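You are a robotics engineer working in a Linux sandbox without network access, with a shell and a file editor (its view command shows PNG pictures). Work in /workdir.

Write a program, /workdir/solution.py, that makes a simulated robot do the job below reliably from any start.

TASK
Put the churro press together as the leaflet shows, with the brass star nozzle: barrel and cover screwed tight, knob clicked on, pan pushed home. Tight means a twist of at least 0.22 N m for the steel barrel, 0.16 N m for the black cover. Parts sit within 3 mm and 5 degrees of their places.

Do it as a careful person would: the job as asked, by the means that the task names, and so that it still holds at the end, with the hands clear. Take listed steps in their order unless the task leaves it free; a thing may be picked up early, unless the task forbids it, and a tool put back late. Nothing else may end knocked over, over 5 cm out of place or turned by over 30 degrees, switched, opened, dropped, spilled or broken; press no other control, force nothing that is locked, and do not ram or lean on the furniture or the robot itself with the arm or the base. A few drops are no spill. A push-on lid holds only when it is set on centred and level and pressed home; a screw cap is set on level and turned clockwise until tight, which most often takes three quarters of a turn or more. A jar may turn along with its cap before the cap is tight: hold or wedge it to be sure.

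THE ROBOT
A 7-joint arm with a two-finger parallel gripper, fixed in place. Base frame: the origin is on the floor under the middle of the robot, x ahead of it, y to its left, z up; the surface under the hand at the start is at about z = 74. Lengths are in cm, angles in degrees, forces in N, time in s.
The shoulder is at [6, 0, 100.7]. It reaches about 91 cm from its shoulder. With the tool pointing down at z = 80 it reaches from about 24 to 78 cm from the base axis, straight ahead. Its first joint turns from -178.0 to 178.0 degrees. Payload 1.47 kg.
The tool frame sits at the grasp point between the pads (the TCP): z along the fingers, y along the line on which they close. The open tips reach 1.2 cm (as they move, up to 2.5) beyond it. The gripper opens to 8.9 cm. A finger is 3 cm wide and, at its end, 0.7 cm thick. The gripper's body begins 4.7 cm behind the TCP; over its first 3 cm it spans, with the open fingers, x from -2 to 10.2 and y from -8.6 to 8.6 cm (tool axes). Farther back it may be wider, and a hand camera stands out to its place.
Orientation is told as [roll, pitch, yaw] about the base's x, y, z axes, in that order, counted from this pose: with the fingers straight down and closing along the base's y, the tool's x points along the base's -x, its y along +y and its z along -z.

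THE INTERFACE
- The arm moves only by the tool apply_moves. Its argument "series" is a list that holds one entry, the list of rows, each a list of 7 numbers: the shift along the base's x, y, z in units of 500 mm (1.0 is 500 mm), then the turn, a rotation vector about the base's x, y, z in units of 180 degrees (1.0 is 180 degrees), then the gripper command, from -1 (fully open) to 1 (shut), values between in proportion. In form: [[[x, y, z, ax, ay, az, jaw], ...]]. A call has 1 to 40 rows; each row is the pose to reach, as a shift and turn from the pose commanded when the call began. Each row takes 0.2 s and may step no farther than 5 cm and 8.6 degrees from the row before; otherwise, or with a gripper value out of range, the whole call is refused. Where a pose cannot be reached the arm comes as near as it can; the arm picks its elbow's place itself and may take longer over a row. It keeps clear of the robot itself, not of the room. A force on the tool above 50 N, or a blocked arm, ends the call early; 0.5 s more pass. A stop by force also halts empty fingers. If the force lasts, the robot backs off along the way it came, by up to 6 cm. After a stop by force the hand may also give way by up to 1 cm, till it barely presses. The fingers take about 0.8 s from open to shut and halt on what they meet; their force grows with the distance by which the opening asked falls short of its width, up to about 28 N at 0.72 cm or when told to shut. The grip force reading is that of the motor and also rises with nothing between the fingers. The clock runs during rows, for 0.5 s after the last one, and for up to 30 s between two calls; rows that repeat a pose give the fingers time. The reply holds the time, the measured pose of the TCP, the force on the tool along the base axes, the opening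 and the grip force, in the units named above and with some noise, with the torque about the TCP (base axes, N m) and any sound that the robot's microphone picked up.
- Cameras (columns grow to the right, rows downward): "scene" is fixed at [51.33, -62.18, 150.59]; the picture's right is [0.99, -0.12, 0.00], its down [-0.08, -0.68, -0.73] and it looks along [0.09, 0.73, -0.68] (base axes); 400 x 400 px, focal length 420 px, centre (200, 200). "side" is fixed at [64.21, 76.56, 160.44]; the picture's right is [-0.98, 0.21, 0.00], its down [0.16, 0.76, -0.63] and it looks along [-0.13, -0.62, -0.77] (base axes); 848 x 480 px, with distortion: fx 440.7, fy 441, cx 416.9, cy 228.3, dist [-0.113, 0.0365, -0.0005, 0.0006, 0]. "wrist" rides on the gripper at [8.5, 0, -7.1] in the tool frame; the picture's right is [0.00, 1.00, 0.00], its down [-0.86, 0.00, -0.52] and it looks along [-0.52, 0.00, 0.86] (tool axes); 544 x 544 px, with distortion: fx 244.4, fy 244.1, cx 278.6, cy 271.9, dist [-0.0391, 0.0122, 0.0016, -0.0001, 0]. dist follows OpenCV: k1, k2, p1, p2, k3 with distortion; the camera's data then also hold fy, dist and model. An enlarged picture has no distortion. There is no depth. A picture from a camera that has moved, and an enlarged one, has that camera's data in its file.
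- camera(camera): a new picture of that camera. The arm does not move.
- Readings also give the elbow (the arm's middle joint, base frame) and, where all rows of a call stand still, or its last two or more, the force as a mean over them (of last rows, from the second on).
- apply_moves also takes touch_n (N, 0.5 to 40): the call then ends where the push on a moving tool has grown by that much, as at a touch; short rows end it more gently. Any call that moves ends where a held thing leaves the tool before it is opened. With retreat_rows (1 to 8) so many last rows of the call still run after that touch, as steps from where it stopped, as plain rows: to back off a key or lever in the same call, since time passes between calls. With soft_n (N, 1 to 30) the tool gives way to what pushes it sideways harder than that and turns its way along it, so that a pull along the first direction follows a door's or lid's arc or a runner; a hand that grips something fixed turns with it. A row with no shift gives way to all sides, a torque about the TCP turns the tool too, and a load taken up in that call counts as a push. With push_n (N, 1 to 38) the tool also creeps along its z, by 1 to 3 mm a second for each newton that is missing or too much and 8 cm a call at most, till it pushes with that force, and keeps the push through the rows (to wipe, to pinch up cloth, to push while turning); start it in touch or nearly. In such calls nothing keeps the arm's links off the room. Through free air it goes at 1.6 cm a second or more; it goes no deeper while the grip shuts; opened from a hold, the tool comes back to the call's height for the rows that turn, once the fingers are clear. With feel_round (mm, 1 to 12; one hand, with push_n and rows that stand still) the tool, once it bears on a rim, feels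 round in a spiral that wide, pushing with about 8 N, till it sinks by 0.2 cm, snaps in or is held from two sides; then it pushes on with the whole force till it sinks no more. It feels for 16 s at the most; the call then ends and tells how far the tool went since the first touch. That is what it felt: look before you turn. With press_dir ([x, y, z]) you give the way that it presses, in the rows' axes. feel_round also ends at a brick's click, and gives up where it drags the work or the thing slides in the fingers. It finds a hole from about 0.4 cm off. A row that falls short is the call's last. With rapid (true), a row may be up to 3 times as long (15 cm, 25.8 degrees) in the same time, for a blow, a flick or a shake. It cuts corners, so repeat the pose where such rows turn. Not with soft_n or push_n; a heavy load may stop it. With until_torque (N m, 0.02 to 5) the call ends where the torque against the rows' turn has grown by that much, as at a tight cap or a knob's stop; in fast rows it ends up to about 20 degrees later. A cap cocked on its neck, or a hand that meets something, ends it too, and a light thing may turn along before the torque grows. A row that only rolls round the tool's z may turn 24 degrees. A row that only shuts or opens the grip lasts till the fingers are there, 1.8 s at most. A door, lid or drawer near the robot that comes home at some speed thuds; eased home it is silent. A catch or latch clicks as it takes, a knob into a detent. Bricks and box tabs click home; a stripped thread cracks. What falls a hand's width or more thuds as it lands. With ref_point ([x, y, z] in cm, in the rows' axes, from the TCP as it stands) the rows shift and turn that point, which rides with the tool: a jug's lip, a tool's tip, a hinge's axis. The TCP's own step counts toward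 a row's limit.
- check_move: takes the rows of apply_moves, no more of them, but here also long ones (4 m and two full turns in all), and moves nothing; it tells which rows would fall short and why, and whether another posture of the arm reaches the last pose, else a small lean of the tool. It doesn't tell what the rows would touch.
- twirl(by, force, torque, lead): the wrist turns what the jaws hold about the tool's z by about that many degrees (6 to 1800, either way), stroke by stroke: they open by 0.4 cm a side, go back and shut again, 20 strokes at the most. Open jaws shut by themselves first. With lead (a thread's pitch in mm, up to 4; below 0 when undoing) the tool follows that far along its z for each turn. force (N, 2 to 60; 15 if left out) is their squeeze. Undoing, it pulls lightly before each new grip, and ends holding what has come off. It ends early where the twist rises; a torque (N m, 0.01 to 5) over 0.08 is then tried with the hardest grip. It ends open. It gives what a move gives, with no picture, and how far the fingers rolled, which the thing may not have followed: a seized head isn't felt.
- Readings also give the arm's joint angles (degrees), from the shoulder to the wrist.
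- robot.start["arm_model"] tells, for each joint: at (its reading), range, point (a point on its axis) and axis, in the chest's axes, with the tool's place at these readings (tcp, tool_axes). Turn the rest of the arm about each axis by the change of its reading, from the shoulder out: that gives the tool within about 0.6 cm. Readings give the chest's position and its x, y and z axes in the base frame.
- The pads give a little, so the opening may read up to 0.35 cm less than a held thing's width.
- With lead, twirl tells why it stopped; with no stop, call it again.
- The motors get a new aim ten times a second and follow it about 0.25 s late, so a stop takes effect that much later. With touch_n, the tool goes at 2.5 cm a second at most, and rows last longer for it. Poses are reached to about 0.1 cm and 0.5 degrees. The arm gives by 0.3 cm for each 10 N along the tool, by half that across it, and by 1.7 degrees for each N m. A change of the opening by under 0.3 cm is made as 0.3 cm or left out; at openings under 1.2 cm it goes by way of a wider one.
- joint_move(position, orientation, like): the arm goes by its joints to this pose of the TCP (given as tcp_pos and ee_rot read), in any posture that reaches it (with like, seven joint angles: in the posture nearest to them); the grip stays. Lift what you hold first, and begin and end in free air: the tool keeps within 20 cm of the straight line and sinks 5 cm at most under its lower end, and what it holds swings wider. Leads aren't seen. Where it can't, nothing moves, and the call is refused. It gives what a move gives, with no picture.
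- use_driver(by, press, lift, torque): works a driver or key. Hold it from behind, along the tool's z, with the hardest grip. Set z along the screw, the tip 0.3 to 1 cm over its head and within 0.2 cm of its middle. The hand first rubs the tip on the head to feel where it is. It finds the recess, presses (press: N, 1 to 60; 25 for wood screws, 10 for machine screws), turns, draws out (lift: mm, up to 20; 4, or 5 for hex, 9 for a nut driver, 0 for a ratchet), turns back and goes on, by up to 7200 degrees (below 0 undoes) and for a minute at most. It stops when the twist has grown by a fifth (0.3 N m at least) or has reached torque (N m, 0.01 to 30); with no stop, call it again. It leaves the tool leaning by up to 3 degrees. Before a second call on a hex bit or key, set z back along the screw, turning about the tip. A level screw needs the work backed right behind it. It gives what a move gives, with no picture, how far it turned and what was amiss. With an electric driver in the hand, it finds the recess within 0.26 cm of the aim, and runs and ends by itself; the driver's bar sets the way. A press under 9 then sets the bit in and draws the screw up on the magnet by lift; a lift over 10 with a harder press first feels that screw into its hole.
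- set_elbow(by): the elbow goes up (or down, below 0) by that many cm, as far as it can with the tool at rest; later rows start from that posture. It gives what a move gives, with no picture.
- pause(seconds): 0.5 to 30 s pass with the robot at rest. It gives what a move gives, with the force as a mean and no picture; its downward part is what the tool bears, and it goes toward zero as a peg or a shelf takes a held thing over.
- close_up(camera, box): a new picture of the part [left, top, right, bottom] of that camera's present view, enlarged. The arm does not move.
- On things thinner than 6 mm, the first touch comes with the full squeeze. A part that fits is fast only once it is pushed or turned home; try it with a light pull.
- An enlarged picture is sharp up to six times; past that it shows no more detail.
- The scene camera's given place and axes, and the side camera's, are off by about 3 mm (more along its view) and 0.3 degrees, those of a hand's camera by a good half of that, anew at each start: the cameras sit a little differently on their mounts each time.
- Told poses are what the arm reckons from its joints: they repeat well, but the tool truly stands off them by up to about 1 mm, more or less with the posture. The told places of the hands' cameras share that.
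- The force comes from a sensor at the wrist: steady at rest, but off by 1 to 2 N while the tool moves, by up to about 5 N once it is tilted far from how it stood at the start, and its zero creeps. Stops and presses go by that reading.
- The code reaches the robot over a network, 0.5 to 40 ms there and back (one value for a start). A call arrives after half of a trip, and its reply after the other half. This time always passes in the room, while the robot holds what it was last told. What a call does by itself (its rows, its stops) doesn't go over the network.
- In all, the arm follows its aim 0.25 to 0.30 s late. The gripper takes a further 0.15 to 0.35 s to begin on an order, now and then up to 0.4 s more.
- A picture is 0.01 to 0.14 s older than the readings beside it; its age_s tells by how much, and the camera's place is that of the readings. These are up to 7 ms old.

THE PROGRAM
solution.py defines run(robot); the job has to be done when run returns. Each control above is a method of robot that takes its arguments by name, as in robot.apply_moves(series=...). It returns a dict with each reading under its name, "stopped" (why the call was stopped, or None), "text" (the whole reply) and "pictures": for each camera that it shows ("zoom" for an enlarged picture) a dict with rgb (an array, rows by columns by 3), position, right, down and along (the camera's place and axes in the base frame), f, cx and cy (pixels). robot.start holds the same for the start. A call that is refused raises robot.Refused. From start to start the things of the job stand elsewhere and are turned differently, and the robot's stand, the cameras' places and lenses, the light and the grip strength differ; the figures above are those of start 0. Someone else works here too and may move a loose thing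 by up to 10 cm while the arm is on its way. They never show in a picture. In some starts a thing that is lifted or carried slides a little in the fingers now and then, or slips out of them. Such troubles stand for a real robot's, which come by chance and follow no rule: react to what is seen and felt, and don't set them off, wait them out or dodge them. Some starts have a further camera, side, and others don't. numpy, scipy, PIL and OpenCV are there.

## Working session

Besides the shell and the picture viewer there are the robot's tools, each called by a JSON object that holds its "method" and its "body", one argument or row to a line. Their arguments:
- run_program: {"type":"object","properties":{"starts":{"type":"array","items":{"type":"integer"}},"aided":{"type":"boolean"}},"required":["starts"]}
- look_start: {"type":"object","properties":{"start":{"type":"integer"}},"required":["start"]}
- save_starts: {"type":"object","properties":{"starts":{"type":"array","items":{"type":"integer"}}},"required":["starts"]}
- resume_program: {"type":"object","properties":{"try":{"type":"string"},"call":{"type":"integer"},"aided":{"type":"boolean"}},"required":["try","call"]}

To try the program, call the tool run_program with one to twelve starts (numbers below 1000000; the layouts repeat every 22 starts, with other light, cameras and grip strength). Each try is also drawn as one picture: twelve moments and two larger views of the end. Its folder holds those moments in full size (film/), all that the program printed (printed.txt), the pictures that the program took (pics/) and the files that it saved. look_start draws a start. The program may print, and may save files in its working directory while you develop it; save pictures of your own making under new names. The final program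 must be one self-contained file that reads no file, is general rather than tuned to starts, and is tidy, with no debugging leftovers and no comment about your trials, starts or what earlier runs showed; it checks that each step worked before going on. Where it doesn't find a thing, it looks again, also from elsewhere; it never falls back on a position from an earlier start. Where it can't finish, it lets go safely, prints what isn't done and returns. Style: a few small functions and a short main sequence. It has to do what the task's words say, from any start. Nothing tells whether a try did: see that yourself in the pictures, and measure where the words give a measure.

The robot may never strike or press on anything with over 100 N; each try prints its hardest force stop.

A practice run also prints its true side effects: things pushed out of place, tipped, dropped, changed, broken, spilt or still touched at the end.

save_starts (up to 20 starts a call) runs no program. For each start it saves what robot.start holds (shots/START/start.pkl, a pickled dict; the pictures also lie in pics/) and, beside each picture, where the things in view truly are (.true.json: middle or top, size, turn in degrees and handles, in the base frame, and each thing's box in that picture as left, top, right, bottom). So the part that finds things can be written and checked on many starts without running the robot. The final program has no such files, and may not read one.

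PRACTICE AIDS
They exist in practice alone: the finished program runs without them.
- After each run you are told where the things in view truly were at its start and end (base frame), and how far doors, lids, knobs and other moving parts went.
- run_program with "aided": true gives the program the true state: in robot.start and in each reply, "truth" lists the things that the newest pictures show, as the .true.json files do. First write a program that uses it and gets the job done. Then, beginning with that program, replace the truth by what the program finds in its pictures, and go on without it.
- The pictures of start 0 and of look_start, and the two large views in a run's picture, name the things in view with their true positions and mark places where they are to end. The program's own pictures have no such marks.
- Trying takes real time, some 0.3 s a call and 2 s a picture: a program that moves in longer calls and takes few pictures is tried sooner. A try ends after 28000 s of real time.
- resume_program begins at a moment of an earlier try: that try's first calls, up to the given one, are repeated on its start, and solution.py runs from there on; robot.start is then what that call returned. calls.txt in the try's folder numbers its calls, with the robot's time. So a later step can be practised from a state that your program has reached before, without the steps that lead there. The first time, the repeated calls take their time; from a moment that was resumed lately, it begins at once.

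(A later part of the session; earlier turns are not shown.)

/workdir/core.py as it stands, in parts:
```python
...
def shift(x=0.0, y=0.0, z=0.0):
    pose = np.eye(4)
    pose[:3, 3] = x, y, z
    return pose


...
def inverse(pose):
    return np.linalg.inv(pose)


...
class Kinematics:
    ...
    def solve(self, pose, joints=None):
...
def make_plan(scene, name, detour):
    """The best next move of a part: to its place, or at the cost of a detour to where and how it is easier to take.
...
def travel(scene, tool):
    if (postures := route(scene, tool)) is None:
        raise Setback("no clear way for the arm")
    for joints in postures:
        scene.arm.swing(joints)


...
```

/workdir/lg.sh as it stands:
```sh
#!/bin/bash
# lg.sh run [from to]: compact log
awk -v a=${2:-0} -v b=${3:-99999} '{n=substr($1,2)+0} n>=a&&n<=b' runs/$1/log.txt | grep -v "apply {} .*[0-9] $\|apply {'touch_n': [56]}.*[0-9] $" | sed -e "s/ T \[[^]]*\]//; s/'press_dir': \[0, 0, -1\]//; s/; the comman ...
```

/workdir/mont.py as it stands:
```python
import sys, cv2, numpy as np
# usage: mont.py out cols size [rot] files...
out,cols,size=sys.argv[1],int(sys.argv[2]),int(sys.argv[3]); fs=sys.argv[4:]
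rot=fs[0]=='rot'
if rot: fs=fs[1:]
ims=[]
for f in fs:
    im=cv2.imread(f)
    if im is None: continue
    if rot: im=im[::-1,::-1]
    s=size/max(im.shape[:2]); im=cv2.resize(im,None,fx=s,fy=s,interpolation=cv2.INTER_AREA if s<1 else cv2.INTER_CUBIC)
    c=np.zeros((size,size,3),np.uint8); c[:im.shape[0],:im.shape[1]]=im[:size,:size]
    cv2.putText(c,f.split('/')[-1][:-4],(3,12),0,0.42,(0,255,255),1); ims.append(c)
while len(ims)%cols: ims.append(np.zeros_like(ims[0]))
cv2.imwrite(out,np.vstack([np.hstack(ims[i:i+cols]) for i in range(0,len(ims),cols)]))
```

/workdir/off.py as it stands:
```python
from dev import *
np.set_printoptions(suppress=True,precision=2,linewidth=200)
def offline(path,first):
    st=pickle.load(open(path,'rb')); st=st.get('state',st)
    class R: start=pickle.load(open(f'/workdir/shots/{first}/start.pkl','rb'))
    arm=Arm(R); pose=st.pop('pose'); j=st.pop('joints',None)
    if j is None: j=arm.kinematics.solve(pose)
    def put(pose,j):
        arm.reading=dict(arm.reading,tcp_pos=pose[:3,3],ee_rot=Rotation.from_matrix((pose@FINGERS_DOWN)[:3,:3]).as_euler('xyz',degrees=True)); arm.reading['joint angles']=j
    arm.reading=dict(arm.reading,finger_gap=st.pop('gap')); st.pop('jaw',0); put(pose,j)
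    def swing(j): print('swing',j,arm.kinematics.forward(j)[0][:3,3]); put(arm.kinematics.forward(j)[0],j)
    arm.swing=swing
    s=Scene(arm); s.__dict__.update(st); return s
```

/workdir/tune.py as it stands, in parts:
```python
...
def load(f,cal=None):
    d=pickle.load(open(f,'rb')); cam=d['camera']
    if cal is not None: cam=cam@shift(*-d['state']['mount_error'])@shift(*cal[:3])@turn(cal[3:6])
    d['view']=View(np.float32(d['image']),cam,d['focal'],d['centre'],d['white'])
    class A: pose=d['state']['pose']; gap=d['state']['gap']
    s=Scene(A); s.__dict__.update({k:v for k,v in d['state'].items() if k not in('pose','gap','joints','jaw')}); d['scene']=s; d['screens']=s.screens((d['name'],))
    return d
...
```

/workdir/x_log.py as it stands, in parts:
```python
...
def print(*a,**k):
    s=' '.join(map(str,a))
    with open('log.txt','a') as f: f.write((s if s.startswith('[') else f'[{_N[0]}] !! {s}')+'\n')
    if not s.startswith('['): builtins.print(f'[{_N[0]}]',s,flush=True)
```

```bash
cd /workdir; ./lg.sh 032_start3 100 108; ./lg.sh 032_start3 122 142;  ./lg.sh 032_start3 285 345 | grep -v "inspect"; ./lg.sh 032_start3 395 445 | grep -v inspect
```

```text
[106] !! Setback: joint_move was refused: it found no way there; nothing moved.
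[107] pause {'seconds': 1.5} [46.79 41.9 95.13] F [ 0.1 0. -2.4] gap 4.89 27.6 
[108] apply {'touch_n': 15} [46.7 41.85 98.19] F [ 0.2 -0.3 -2.4] gap 4.89 28.0 
[122] inspect barrel 0.37 mid [39.81 36.11 76.7 ] tilt 92 moved [-0.19 0.11 -0.12] was 94
[122] PLAN barrel cost 15.5 final False from [39.08 40.8 76.86] tilt 92 pick[lean 52 cam 99] put[lean 40 cam -18] goal [40. 36. 74.] tcp [ 0.51 -0. 7.91] open 6.6
[127] measure barrel 0.63 at [39. 40.94 76.89] d [-0.09 0.14 0.02] 
[132] apply {'touch_n': 15} [40.24 33.15 80.12] F [ 0.3 -0.2 -2.7] gap 4.95 27.8 
[136] measure barrel held 0.32 at [40.28 35.82 77. ] d [ 0.47 0.11 -0.21] turn [ 0.08 -2.43 -0.01]
[136] !! Setback: the barrel has slipped.
[137] pause {'seconds': 1.5} [40.54 35.84 85.04] F [ 0.6 -0.6 2.6] gap 4.89 26.2 
[138] apply {'touch_n': 15} [40.53 35.82 87.9 ] F [ 0. 0. -2.4] gap 4.89 25.4 
[141] apply {'touch_n': 4} [40.26 32.89 82.5 ] F [ 0. -0.3 -1.6] gap 4.83 24.3 TOUCH
[286] measure disc 0.97 at [44.09 -6.04 74. ] d [0.01 0.07 0. ] 
[291] apply {'touch_n': 15} [44.12 -6.07 79.39] F [ 0.1 0. -0.3] gap 5.25 25.1 
[291] == fit disc cpu 68 t 659.8
[295] measure disc held 0.40 at [62.37 9.06 97.46] d [ 0.47 -0.04 0.03] turn [ 0.16 -2.59 0. ]
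[295] !! Setback: the disc has slipped.
[296] pause {'seconds': 1.5} [62.02 8.87 99.9 ] F [ 0.1 -0.2 -0.3] gap 5.25 27.2 
[297] apply {'touch_n': 15} [ 61.99 8.86 102.88] F [ 0.1 -0.1 -0.3] gap 5.25 26.9 
[298] POSTURE [ -1.08 16.37 1.05 103.93 -0.3 59.65 0.19] [ 4. 17.8 -1. 95.2 -0.3 68. -2.4]
[298] joint {} [61.65 2.83 95.97] F [ 0.1 -2.4 -2.2] gap 3.03 1.5 heard: thud | stopped: the held thing left the tool
[298] !! Setback: the arm was stopped on its way: the held thing left the tool
[299] pause {'seconds': 1.5} [61.72 3.46 96.36] F [ 0.1 -0.1 0. ] gap 0.0 22.7 
[299] == move disc cpu 68 t 671.5
[312] PLAN disc cost 1.5 final True from [43.35 2.04 74. ] tilt 0 pick[lean 0 cam 0] put[lean 0 cam -15] goal [65.85 9.92 92.9 ] tcp [ 0. -0. 2.38] open 7.0
[315] measure disc 0.97 at [43.4 2.1 74. ] d [ 0.04 0.06 -0. ] 
[320] apply {'touch_n': 15} [43.45 2.1 79.41] F [ 0.2 0. -0.4] gap 5.4 28.6 
[320] == fit disc cpu 71 t 692.5
[323] POSTURE [ 7.87 11.63 1.25 104.52 -0.15 63.74 20.38] [ 4.7 4.3 2.5 121.8 -0.3 53.7 14.8]
[323] joint {} [52.99 5.96 90.98] F [-0.1 -0.2 -0.4] gap 2.76 2.3 stopped: the held thing left the tool
[323] !! Setback: the arm was stopped on its way: the held thing left the tool
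[324] pause {'seconds': 1.5} [52.99 5.95 90.97] F [-0.1 -0.2 -0.3] gap 0.0 22.7 
[324] == move disc cpu 71 t 697.2
[331] PLAN disc cost 1.4 final True from [52.91 6.2 74.6 ] tilt 0 pick[lean 0 cam -15] put[lean 0 cam 45] goal [65.85 9.92 92.9 ] tcp [ 0. -0. 2.38] open 7.0
[335] measure disc 0.96 at [52.95 6.28 74.6 ] d [ 0.04 0.08 -0. ] 
[340] apply {'touch_n': 15} [52.95 6.26 79.98] F [ 0.2 -0.1 -0.4] gap 5.28 27.2 
[340] == fit disc cpu 73 t 714.9
[344] measure disc held 0.94 at [63.01 7.15 97.46] d [-0.03 -0.09 -0.02] turn [ 0.17 0.07 -0. ]
[345] measure plunger 0.89 at [65.83 9.97 91.8 ] d [-0.02 0.05 0. ] 
[395] measure pan 0.75 at [68.14 -6.66 74. ] d [-0.04 -0.05 -0. ] 
[400] apply {'touch_n': 15} [ 69.25 -10.32 79.75] F [ 0.2 -0.3 -0.9] gap 5.4 27.5 
[400] == fit pan cpu 81 t 800.8
[403] POSTURE [ 3.82 3.86 0.12 105.9 1.16 60.91 -88.17] [ 1.4 13.5 0.4 91.4 0. 71.8 -58.2]
[403] joint {} [ 62.01 1.69 102.43] F [-0.4 1.1 0.9] gap 2.61 2.3 heard: thud | stopped: the held thing left the tool
[403] !! Setback: the arm was stopped on its way: the held thing left the tool
[404] pause {'seconds': 1.5} [ 62.01 1.51 102.37] F [-0.2 -0.2 0. ] gap 0.0 22.7 
[404] == move pan cpu 82 t 809.0
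[416] PLAN pan cost 7.4 final True from [59.22 -4.26 74. ] tilt 0 pick[lean 20 cam -119] put[lean 20 cam -180] goal [63.85 9.92 74.6 ] tcp [ 3.81 -0. 2.77] open 7.0
[419] measure pan 0.87 at [59.22 -4.19 74. ] d [0. 0.07 0. ] turn [ 0. -0. 0.07]
[424] apply {'touch_n': 15} [57.39 -7.56 79.84] F [ 0. -0.3 -1. ] gap 5.4 28.1 
[424] == fit pan cpu 93 t 837.1
[430] measure pan held 0.71 at [54.46 9.8 77.97] d [ 0.16 -0.08 -0.11] turn [-0.27 0.82 -0.13]
[432] apply {'touch_n': 10} [59.77 10.03 77.59] F [ 0.1 -0.2 -0.3] gap 5.4 26.7 
[433] apply {'touch_n': 2} [59.76 10.04 77.59] F [-0.7 -0.5 0.6] gap 5.4 26.8 TOUCH
[434] apply {'touch_n': 5} [60.41 10.06 77.59] F [-0.6 -0.1 -0.4] gap 5.4 26.7 TOUCH
[435] apply {'touch_n': 12} [60.42 10.04 77.58] F [-0.7 -0.2 0.1] gap 5.4 26.9 TOUCH
[435] !! Setback: the pan does not go home.
[436] pause {'seconds': 1.5} [60.42 10.03 77.58] F [ 0.1 -0.1 -0.1] gap 5.4 27.0 
[437] apply {'touch_n': 15} [51.05 10.06 77.81] F [-0.1 -0.1 -0.9] gap 5.4 26.7 
[438] apply {'touch_n': 15} [51.06 10.08 80.8 ] F [ 0.1 -0.2 -0.8] gap 5.4 26.9 
[441] POSTURE [-28.12 2.96 1.99 131.07 29.15 45.2 81.07] [-19. 2.8 -7.3 131.2 29.7 45.4 80.7]
[443] apply {'touch_n': 4} [ 49.69 -14.79 77.49] F [ 0.2 -0.3 -0.8] gap 5.4 26.5 
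[444] apply {'touch_n': 3} [ 49.69 -14.83 76.96] F [ 0.1 -0.1 0.3] gap 5.4 26.8 TOUCH
```

```bash
cd /workdir && ./lg.sh 032_start4 88 104;  ./lg.sh 032_start4 140 215| grep -v inspect; echo; ./lg.sh 032_start9 108 175 | grep -v inspect; echo;  ./lg.sh 032_start10 258 272; ./lg.sh 032_start8 266 284
```

```text
[89] measure barrel 0.73 at [68.63 43.88 77.15] d [ 0. 0.01 -0. ] 
[94] apply {'touch_n': 15} [74.1 43.11 80.8 ] F [ 0.2 0.2 -2.6] gap 4.92 25.8 
[100] measure barrel held 0.45 at [35.9 38.25 79.97] d [0.12 0.34 0.03] turn [-0.7 2.58 0.22]
[100] !! Setback: the barrel has slipped.
[101] pause {'seconds': 1.5} [40.59 35.59 80.92] F [ 0.4 0. -2.8] gap 4.92 25.5 
[102] apply {'touch_n': 15} [40.61 35.57 83.93] F [ 0.3 0. -3. ] gap 4.92 25.2 
[104] apply {'touch_n': 4} [40.72 36.02 79.41] F [ 0.4 0.1 -2.6] gap 4.92 25.4 TOUCH
[140] PLAN barrel cost 0.7 final True from [39.99 36. 74. ] tilt 0 pick[lean 0 cam 45] put[lean 0 cam 15] goal [66.02 20.15 80.9 ] tcp [ 0. -0. 8.09] open 6.6
[143] measure barrel 0.82 at [40.02 35.99 74. ] d [ 0.03 -0.01 0. ] turn [ 0. 0. -0.03]
[148] apply {'touch_n': 15} [40.03 36.03 85.17] F [-0.6 -0.8 -0.1] gap 4.88 26.5 
[148] == fit barrel cpu 44 t 256.1
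[151] measure barrel held 0.32 at [61.98 19.07 84.45] d [-0.07 -0. 0.04] turn [ 0.03 -0.67 -0. ]
[151] !! Setback: the barrel has slipped.
[152] pause {'seconds': 1.5} [62.15 19.09 92.62] F [-0.4 -1.4 -0.8] gap 4.85 25.5 
[153] apply {'touch_n': 15} [62.19 19.14 95.57] F [-0.2 -0.2 -2.6] gap 4.85 25.2 
[156] apply {'touch_n': 4} [40.04 36. 85.5 ] F [ 0. -0.3 -2.4] gap 4.85 25.1 TOUCH
[159] pause {'seconds': 1.5} [40. 35.96 90.8 ] F [-0.2 -0.3 -0.1] gap 6.6 0.0 
[159] == move barrel cpu 44 t 272.9
[162] PLAN barrel cost 0.8 final True from [38.86 35.28 74. ] tilt 0 pick[lean 0 cam 15] put[lean 0 cam 45] goal [66.02 20.15 80.9 ] tcp [ 0. -0. 8.09] open 6.6
[165] measure barrel 0.80 at [38.87 35.28 74. ] d [ 0.01 0. -0. ] 
[170] apply {'touch_n': 15} [38.87 35.21 85.13] F [ 0.1 -0.3 -2.4] gap 4.85 27.7 
[170] == fit barrel cpu 45 t 286.7
[174] measure barrel held 0.46 at [63.27 17.4 84.26] d [ 0.21 -0.05 0.04] turn [-0.3 -0.09 -0. ]
[175] measure gasket 0.97 at [66.11 20.26 81.39] d [ 0.09 0.12 -0. ] 
[179] apply {'touch_n': 4} [66.03 20.02 91.01] F [-0.6 0. -1.4] gap 4.85 27.6 TOUCH
[180] apply {'push_n': 6, , 'feel_round': 3} [65.99 20.31 89.98] F [ 0.2 0. -1.9] gap 4.85 27.4 went: [-0.05, 0.25, -1.04] | SANK
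[181] apply {'push_n': 6, , 'feel_round': 3} [66.02 20.07 89.54] F [ 1.9 0.3 -0.6] gap 4.85 27.6 went: [0.01, -0.27, -0.41] | SANK
[182] twirl {'by': -1440, 'lead': -2.0} [66.21 20.05 90.2 ] F [ 0. -0.1 -0.1] gap 7.25 0.0 fingers rolled: -681.0 | strokes: 6
[184] apply {'touch_n': 15} [66.15 20. 90.03] F [ 1.7 0.2 -3.8] gap 5.0 27.5 TOUCH
[184] !! Setback: the barrel is caught.
[185] pause {'seconds': 1.5} [66.17 20.09 90.17] F [-0.1 0.1 -2.3] gap 5.0 27.9 
[186] apply {'touch_n': 15} [66.18 20.02 91.63] F [ 0. -0.2 -2.5] gap 5.0 27.5 
[189] POSTURE [ 46.62 4.11 0.02 111.66 0.24 63.99 31.8 ] [ 38.4 4.2 8.5 111.6 -0.2 64. 31.9]
[191] apply {'touch_n': 4} [39.8 35.88 83.12] F [ 0.1 0. -1.7] gap 5.0 27.5 TOUCH
[194] pause {'seconds': 1.5} [39.8 35.93 88.54] F [-0.3 -0.2 -0.2] gap 6.55 0.1 
[194] == move barrel cpu 46 t 397.3
[197] PLAN barrel cost 0.9 final True from [39.87 36.07 74. ] tilt 0 pick[lean 0 cam 75] put[lean 0 cam -15] goal [66.02 20.15 80.9 ] tcp [ 0. -0. 8.09] open 6.6
[200] measure barrel 0.78 at [39.9 36.08 74. ] d [0.03 0.01 0. ] turn [ 0. 0. -0.04]
[205] apply {'touch_n': 15} [39.96 36.06 85.13] F [-0.1 -0.3 -2.6] gap 5.0 27.6 
[205] == fit barrel cpu 46 t 411.1
[209] measure barrel held 0.86 at [62. 21.29 84.43] d [-0.18 -0.09 -0.04] turn [ 0.09 -0.03 0. ]
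[210] measure gasket 0.97 at [66.04 20.16 81.39] d [0.02 0.01 0. ] turn [ 0. 0. -0.06]
[214] apply {'touch_n': 4} [66.18 19.99 89.11] F [-0.2 -0.3 -2.3] gap 5.0 28.0 TOUCH
[215] apply {'push_n': 6, , 'feel_round': 3} [66.14 20. 89.07] F [7.9 2.2 0.6] gap 5.0 28.0 went: [-0.05, 0.0, -0.04]
[215] set_on foot [ 0.08 -0.04 6.96]

[112] apply {'touch_n': 15} [39.97 35.93 85.08] F [ 0.6 -0.2 -2.1] gap 5.0 27.7 
[112] == fit barrel cpu 35 t 193.9
[115] measure barrel held 0.76 at [61.71 19.32 84.43] d [-0.01 -0.09 -0.1 ] turn [-0.21 -0.25 -0. ]
[116] measure gasket 0.99 at [65.9 20.09 81.39] d [ 0.11 0.01 -0. ] turn [ 0. -0. 0.12]
[120] apply {'touch_n': 4} [65.91 19.99 89.39] F [ 0.6 0.3 -2.4] gap 5.0 27.9 TOUCH
[121] apply {'push_n': 6, , 'feel_round': 3} [65.82 19.98 89.05] F [ 0.9 0.8 -1.5] gap 5.0 28.5 went: [-0.05, -0.01, -0.01] | SANK
[121] set_on foot [0.16 0.05 7.01]
[122] twirl {'by': 720, 'torque': 0.3, 'lead': 2.0} [65.96 20.02 88.67] F [0.6 0. 0.6] gap 7.44 0.0 fingers rolled: 720.0 | strokes: 6
[123] twirl {'by': 720, 'torque': 0.3, 'lead': 2.0} [65.94 20.04 88.66] F [0.3 0. 0.5] gap 7.52 0.2 fingers rolled: 300.0 | strokes: 4 | TIGHT
[124] !! Setback: the barrel does not take the thread.
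[125] pause {'seconds': 1.5} [65.94 20.05 88.65] F [ 1.8 -0.2 1.1] gap 4.92 27.5 
[126] twirl {'by': -1440, 'lead': -2.0} [65.95 20.03 89.16] F [ 0.3 -0.2 0.7] gap 7.4 0.1 fingers rolled: -831.0 | strokes: 6
[128] apply {'touch_n': 15} [65.95 20.03 89.16] F [0.8 0.1 0.7] gap 4.84 28.1 TOUCH
[128] !! Setback: the barrel is caught.
[129] pause {'seconds': 1.5} [65.95 20.03 89.16] F [0.3 0.1 0.7] gap 4.84 27.3 
[130] twirl {'by': -1440, 'lead': -2.0} [65.82 19.97 89.9 ] F [ 0.3 -0.4 -1.8] gap 4.84 27.7 fingers rolled: -540.0 | strokes: 4 | stopped: it has come off its thread and is s
[132] apply {'touch_n': 15} [65.78 19.92 92.25] F [ 0.5 0.1 -2.1] gap 4.84 27.7 
[137] apply {'touch_n': 4} [40.03 35.91 82.79] F [ 0.5 -0.2 -1.9] gap 4.84 28.8 
[138] apply {'touch_n': 3} [40.06 35.93 82.48] F [ 0.4 -0.6 -1.7] gap 4.84 28.2 TOUCH
[141] pause {'seconds': 1.5} [40.05 35.94 87.98] F [ 0.1 -0.2 0.4] gap 6.6 0.1 
[141] == move barrel cpu 36 t 433.2
[144] PLAN barrel cost 0.8 final True from [39.76 35.9 74. ] tilt 0 pick[lean 0 cam 15] put[lean 0 cam 45] goal [65.8 20.08 80.9 ] tcp [ 0. -0. 8.09] open 6.6
[147] measure barrel 0.76 at [39.9 35.88 74. ] d [ 0.13 -0.02 -0. ] 
[152] apply {'touch_n': 15} [39.9 35.86 85.08] F [ 0.9 0.3 -1.4] gap 4.84 27.8 
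[152] == fit barrel cpu 37 t 446.6
[156] measure barrel held 0.79 at [62.85 17.3 84.47] d [ 0. -0.14 -0.04] turn [ 0.2 -0.21 0. ]
[157] measure gasket 0.96 at [65.81 20.07 81.39] d [ 0.01 -0.01 -0. ] 
[161] apply {'touch_n': 4} [65.88 19.99 89.08] F [ 1. 0.4 -1.6] gap 4.84 27.9 TOUCH
[162] apply {'push_n': 6, , 'feel_round': 3} [65.87 20.01 89.05] F [ -4.7 -11.2 7. ] gap 4.84 27.8 went: [-0.01, 0.02, -0.03]
[162] set_on foot [0.01 0. 6.98]
[163] twirl {'by': 720, 'torque': 0.3, 'lead': 2.0} [65.99 20.1 88.73] F [ 0.5 -0.1 0.6] gap 7.28 0.0 fingers rolled: 720.0 | strokes: 5
[164] twirl {'by': 720, 'torque': 0.3, 'lead': 2.0} [65.92 20.08 88.55] F [ 0.4 -0.5 0.6] gap 7.32 0.1 fingers rolled: 320.0 | strokes: 4 | TIGHT
[164] screw_down foot [0.33 0.09 6.48]
[167] measure barrel 0.79 at [65.87 20.08 80.36] d [0.07 0. 0.01] 
[167] == move plunger cpu 38 t 561.8
[171] POSTURE [-27.44 10.96 4.98 131.64 -9.52 -15.96 6.03] [-22.9 11. -1.6 131.3 -18.3 -16.5 14.4]
[173] PLAN plunger cost 1.0 final True from [ 74.26 -24.52 74. ] tilt 0 pick[lean 10 cam -15] put[lean 10 cam 15] goal [65.8 20.08 82.4 ] tcp [-0.18 0. 10.41] open 3.0

[259] apply {'touch_n': 15} [ 55.15 -11.79 79.77] F [-0.2 -1. 0. ] gap 5.4 27.3 
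[259] == fit pan cpu 55 t 607.3
[264] measure pan held 0.70 at [54.65 9.81 77.9 ] d [ 0.01 -0. 0.01] turn [0.48 0.08 0.27]
[266] apply {'touch_n': 10} [59.38 9.9 77.53] F [-1.4 -0.8 2.5] gap 5.4 27.3 
[267] apply {'touch_n': 2} [59.43 9.89 77.54] F [ 0. -1.1 1.6] gap 5.4 27.1 TOUCH
[268] apply {'touch_n': 5} [60.44 9.87 77.57] F [-1. -1.3 0.9] gap 5.4 27.2 TOUCH
[269] apply {'touch_n': 12} [60.46 9.88 77.42] F [-0.4 -1. 0.2] gap 5.4 27.6 TOUCH
[269] !! Setback: the pan does not go home.
[270] pause {'seconds': 1.5} [60.46 9.88 77.52] F [-0.6 -1. -0.1] gap 5.4 26.9 
[271] apply {'touch_n': 15} [50.79 9.93 77.73] F [-0.2 -0.9 -0.2] gap 5.4 27.3 
[272] apply {'touch_n': 15} [50.78 9.98 80.7 ] F [-0.3 -0.9 -0.3] gap 5.4 27.2 
[266] measure knob 0.97 at [70.99 14.91 94.31] d [-0.04 -0.06 -0.04] 
[266] == move pan cpu 48 t 602.8
[271] inspect pan 0.76 mid [67.69 0.87 74.89] tilt 0 moved [-0.14 -0.18 -0. ] was 0
[271] PLAN pan cost 6.8 final False from [67.69 0.87 74. ] tilt 0 pick[lean 0 cam 10] put[lean 0 cam -6] goal [54. -6. 74.] tcp [-3.2 -0. 2.38] open 7.0
[274] measure pan 0.51 at [66.66 1.67 74. ] d [-1.03 0.8 -0. ] turn [ 0. -0. 0.36]
[275] measure pan 0.51 at [65.75 1.76 74. ] d [-0.91 0.09 -0. ] 
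[276] measure pan 0.39 at [64.79 2.18 74. ] d [-0.96 0.42 0. ] 
[276] !! Setback: the pan is not where it was.
[277] pause {'seconds': 1.5} [64.51 0.33 80.54] F [-0.3 -0.1 0.4] gap 7.03 0.1 
[277] == move pan cpu 53 t 618.0
[279] STOCK {'pan': (58.8, 1.1, 0, 0.78)}
[280] inspect pan 0.72 mid [58.75 1.08 74.89] tilt 0 moved [-0.03 -0.01 -0. ] was 0
[280] PLAN pan cost 5.2 final True from [58.75 1.08 74. ] tilt 0 pick[lean 20 cam 11] put[lean 20 cam -180] goal [69.03 14.96 74.6 ] tcp [ 3.81 -0. 2.77] open 7.0
[283] measure pan 0.75 at [58.78 1.09 74. ] d [ 0.03 0.01 -0. ] 
```

```bash
cd /workdir && sed -n '104,108p' runs/032_start3/calls.txt | cut -c1-250; grep -h "twirl {'by': 720" runs/03*/log.txt | sed -e "s/.*'torque': \([0-9.]*\).*rolled: \([-0-9.]*\).*strokes: \([0-9]*\)\(.*\)/\1 \2 \3 \4/" | cut -c1-22 | grep -v " 720.0 " | sort | awk '{printf "%s:%s ",$1,$2}'; python3 mont.py v/a.png 3 480 runs/032_start4/m100_barrel.jpg runs/032_start4/m151_barrel.jpg runs/032_start4/m174_barrel.jpg runs/032_start3/m136_barrel.jpg runs/032_start3/m295_disc.jpg runs/030_start1/m204_plunger.jpg
```

```text
104 181.9 s joint_move
105 184.4 s joint_move
106 186.4 s pause
107 189.4 s apply_moves
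108 190.7 s joint_move
0.22:298.0 0.22:298.0 0.22:299.0 0.22:299.0 0.22:299.0 0.22:300.0 0.22:310.0 0.22:328.0 0.22:342.0 0.22:342.0 0.22:343.0 0.22:343.0 0.22:343.0 0.3:300.0 0.3:309.0 0.3:310.0 0.3:320.0 0.3:320.0 0.3:338.0 0.3:352.0 0.3:352.0 0.3:352.0 0.3:352.0 0.3:365.0 0.3:367.0 0.3:368.0 0.3:376.0 
```

View /workdir/v/a.png

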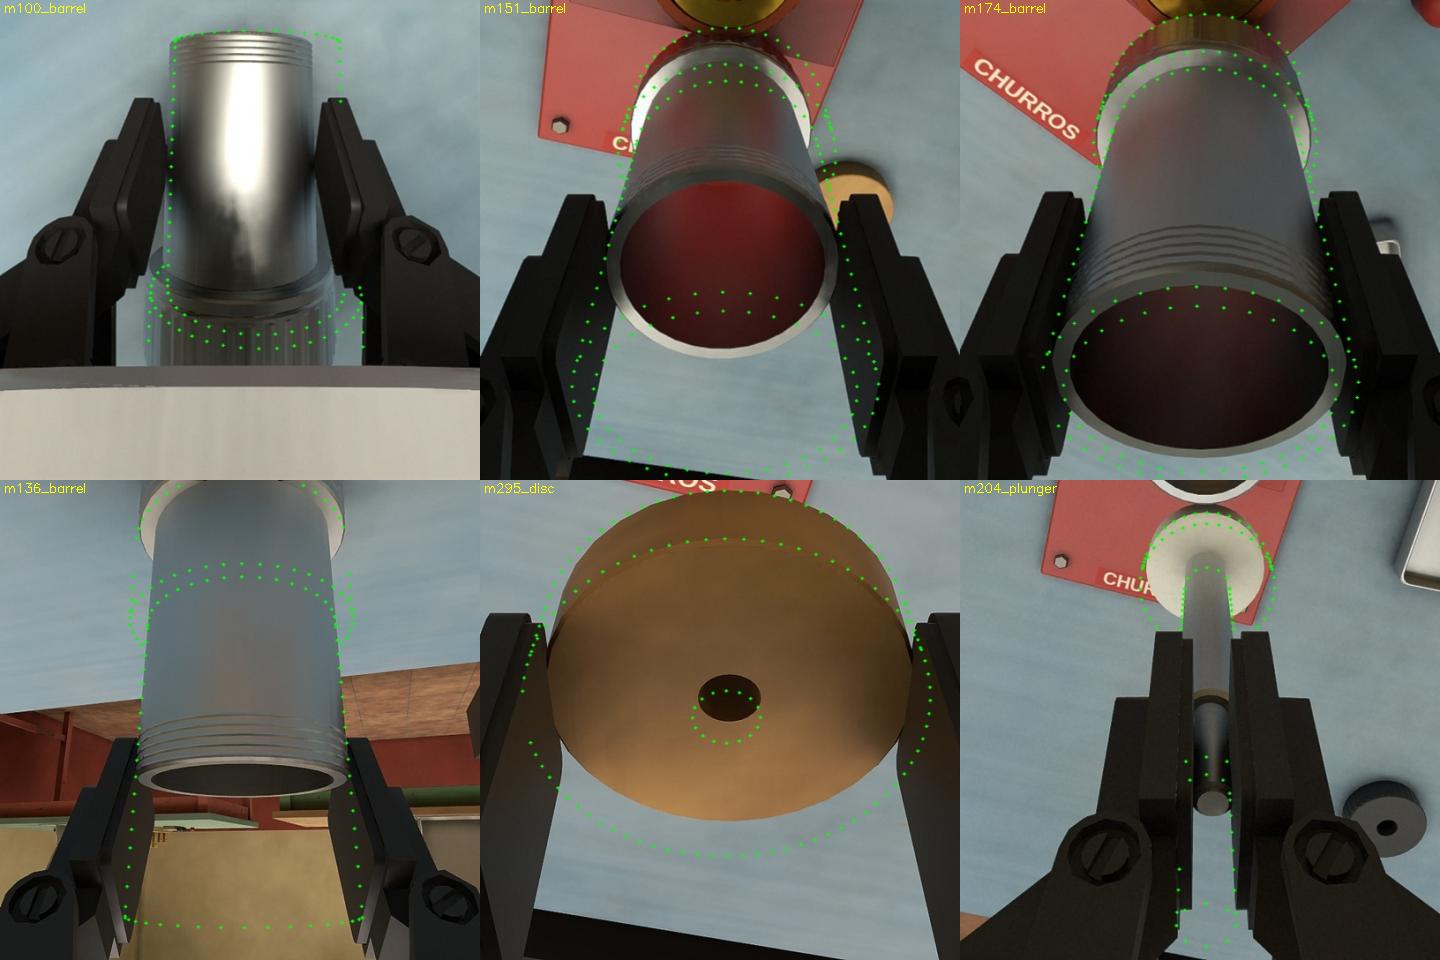

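```bash
cd /workdir && ./lg.sh 032_start3 88 106; cat > t1.py <<'E'
from off import *
import glob
f=sorted(glob.glob('runs/032_start3/i0[89]*_barrel.jpg'))[-1].replace('_barrel.jpg','.pkl'); print(f)
d=pickle.load(open(f,'rb')); s=offline(f,3); s.loose['barrel']=d['fit']
p=make_plan(s,'barrel',6); k=s.arm.kinematics
travel(s,p.start@p.hold@shift(z=-7.5)); s.arm.swing(k.solve(shift(z=3)@p.start@p.hold,s.arm.joints))
del s.loose['barrel']; s.held='barrel'; s.in_hand=inverse(p.hold); print('carry')
travel(s,shift(z=3)@p.goal@p.hold)
E
python3 t1.py
```

```text
[94] measure barrel 0.64 at [65.29 40.99 77.15] d [-0.04 -0.02 -0. ] turn [ 0. -0. 0.35]
[99] apply {'touch_n': 15} [65.65 33.57 81.25] F [ 0.2 -0.1 -2.5] gap 4.89 27.2 
[106] !! Setback: joint_move was refused: it found no way there; nothing moved.
runs/032_start3/i087.pkl
swing [ 42.45  11.44  -7.67 138.54  10.31 -23.27  -4.84] [56.1  31.12 94.  ]
swing [ 40.4   11.68 -10.98 122.56 -25.16  11.16  58.1 ] [58.69 31.   94.  ]
swing [ 33.94  20.42  -4.83 101.15  -0.81  40.32  65.02] [61.29 30.78 94.  ]
swing [25.05 35.04 -1.34 74.15 12.88 67.25 83.04] [63.9  30.46 94.  ]
swing [ 16.04  54.     1.85  43.87  25.9   89.   108.26] [66.53 30.06 94.  ]
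swing [ 16.56  59.29   1.83  48.98  26.33  79.49 104.  ] [67.44 30.47 84.86]
swing [ 19.64  58.74   1.91  55.89  27.51  72.39 103.68] [65.66 33.53 81.24]
carry
swing [ 18.96  50.46   1.86  50.21  26.37  85.1  109.66] [64.77 33.07 94.  ]
swing [33.86 23.2  -3.38 94.32 12.76 52.08 86.53] [58.04 34.59 94.  ]
swing [ 48.47   6.55 -10.17 125.63 -16.6   19.48  84.92] [51.42 35.39 94.  ]
swing [ 71.52   5.66 -11.86 142.55  59.36 -27.5   -8.17] [44.96 35.48 93.99]
swing [ 60.52  11.13  -8.06 162.6   10.55 -63.45   0.38] [38.76 34.88 94.  ]
swing [ 59.36  37.69  -7.77 155.1    8.94 -81.54   7.05] [38.76 34.88 84.37]
```

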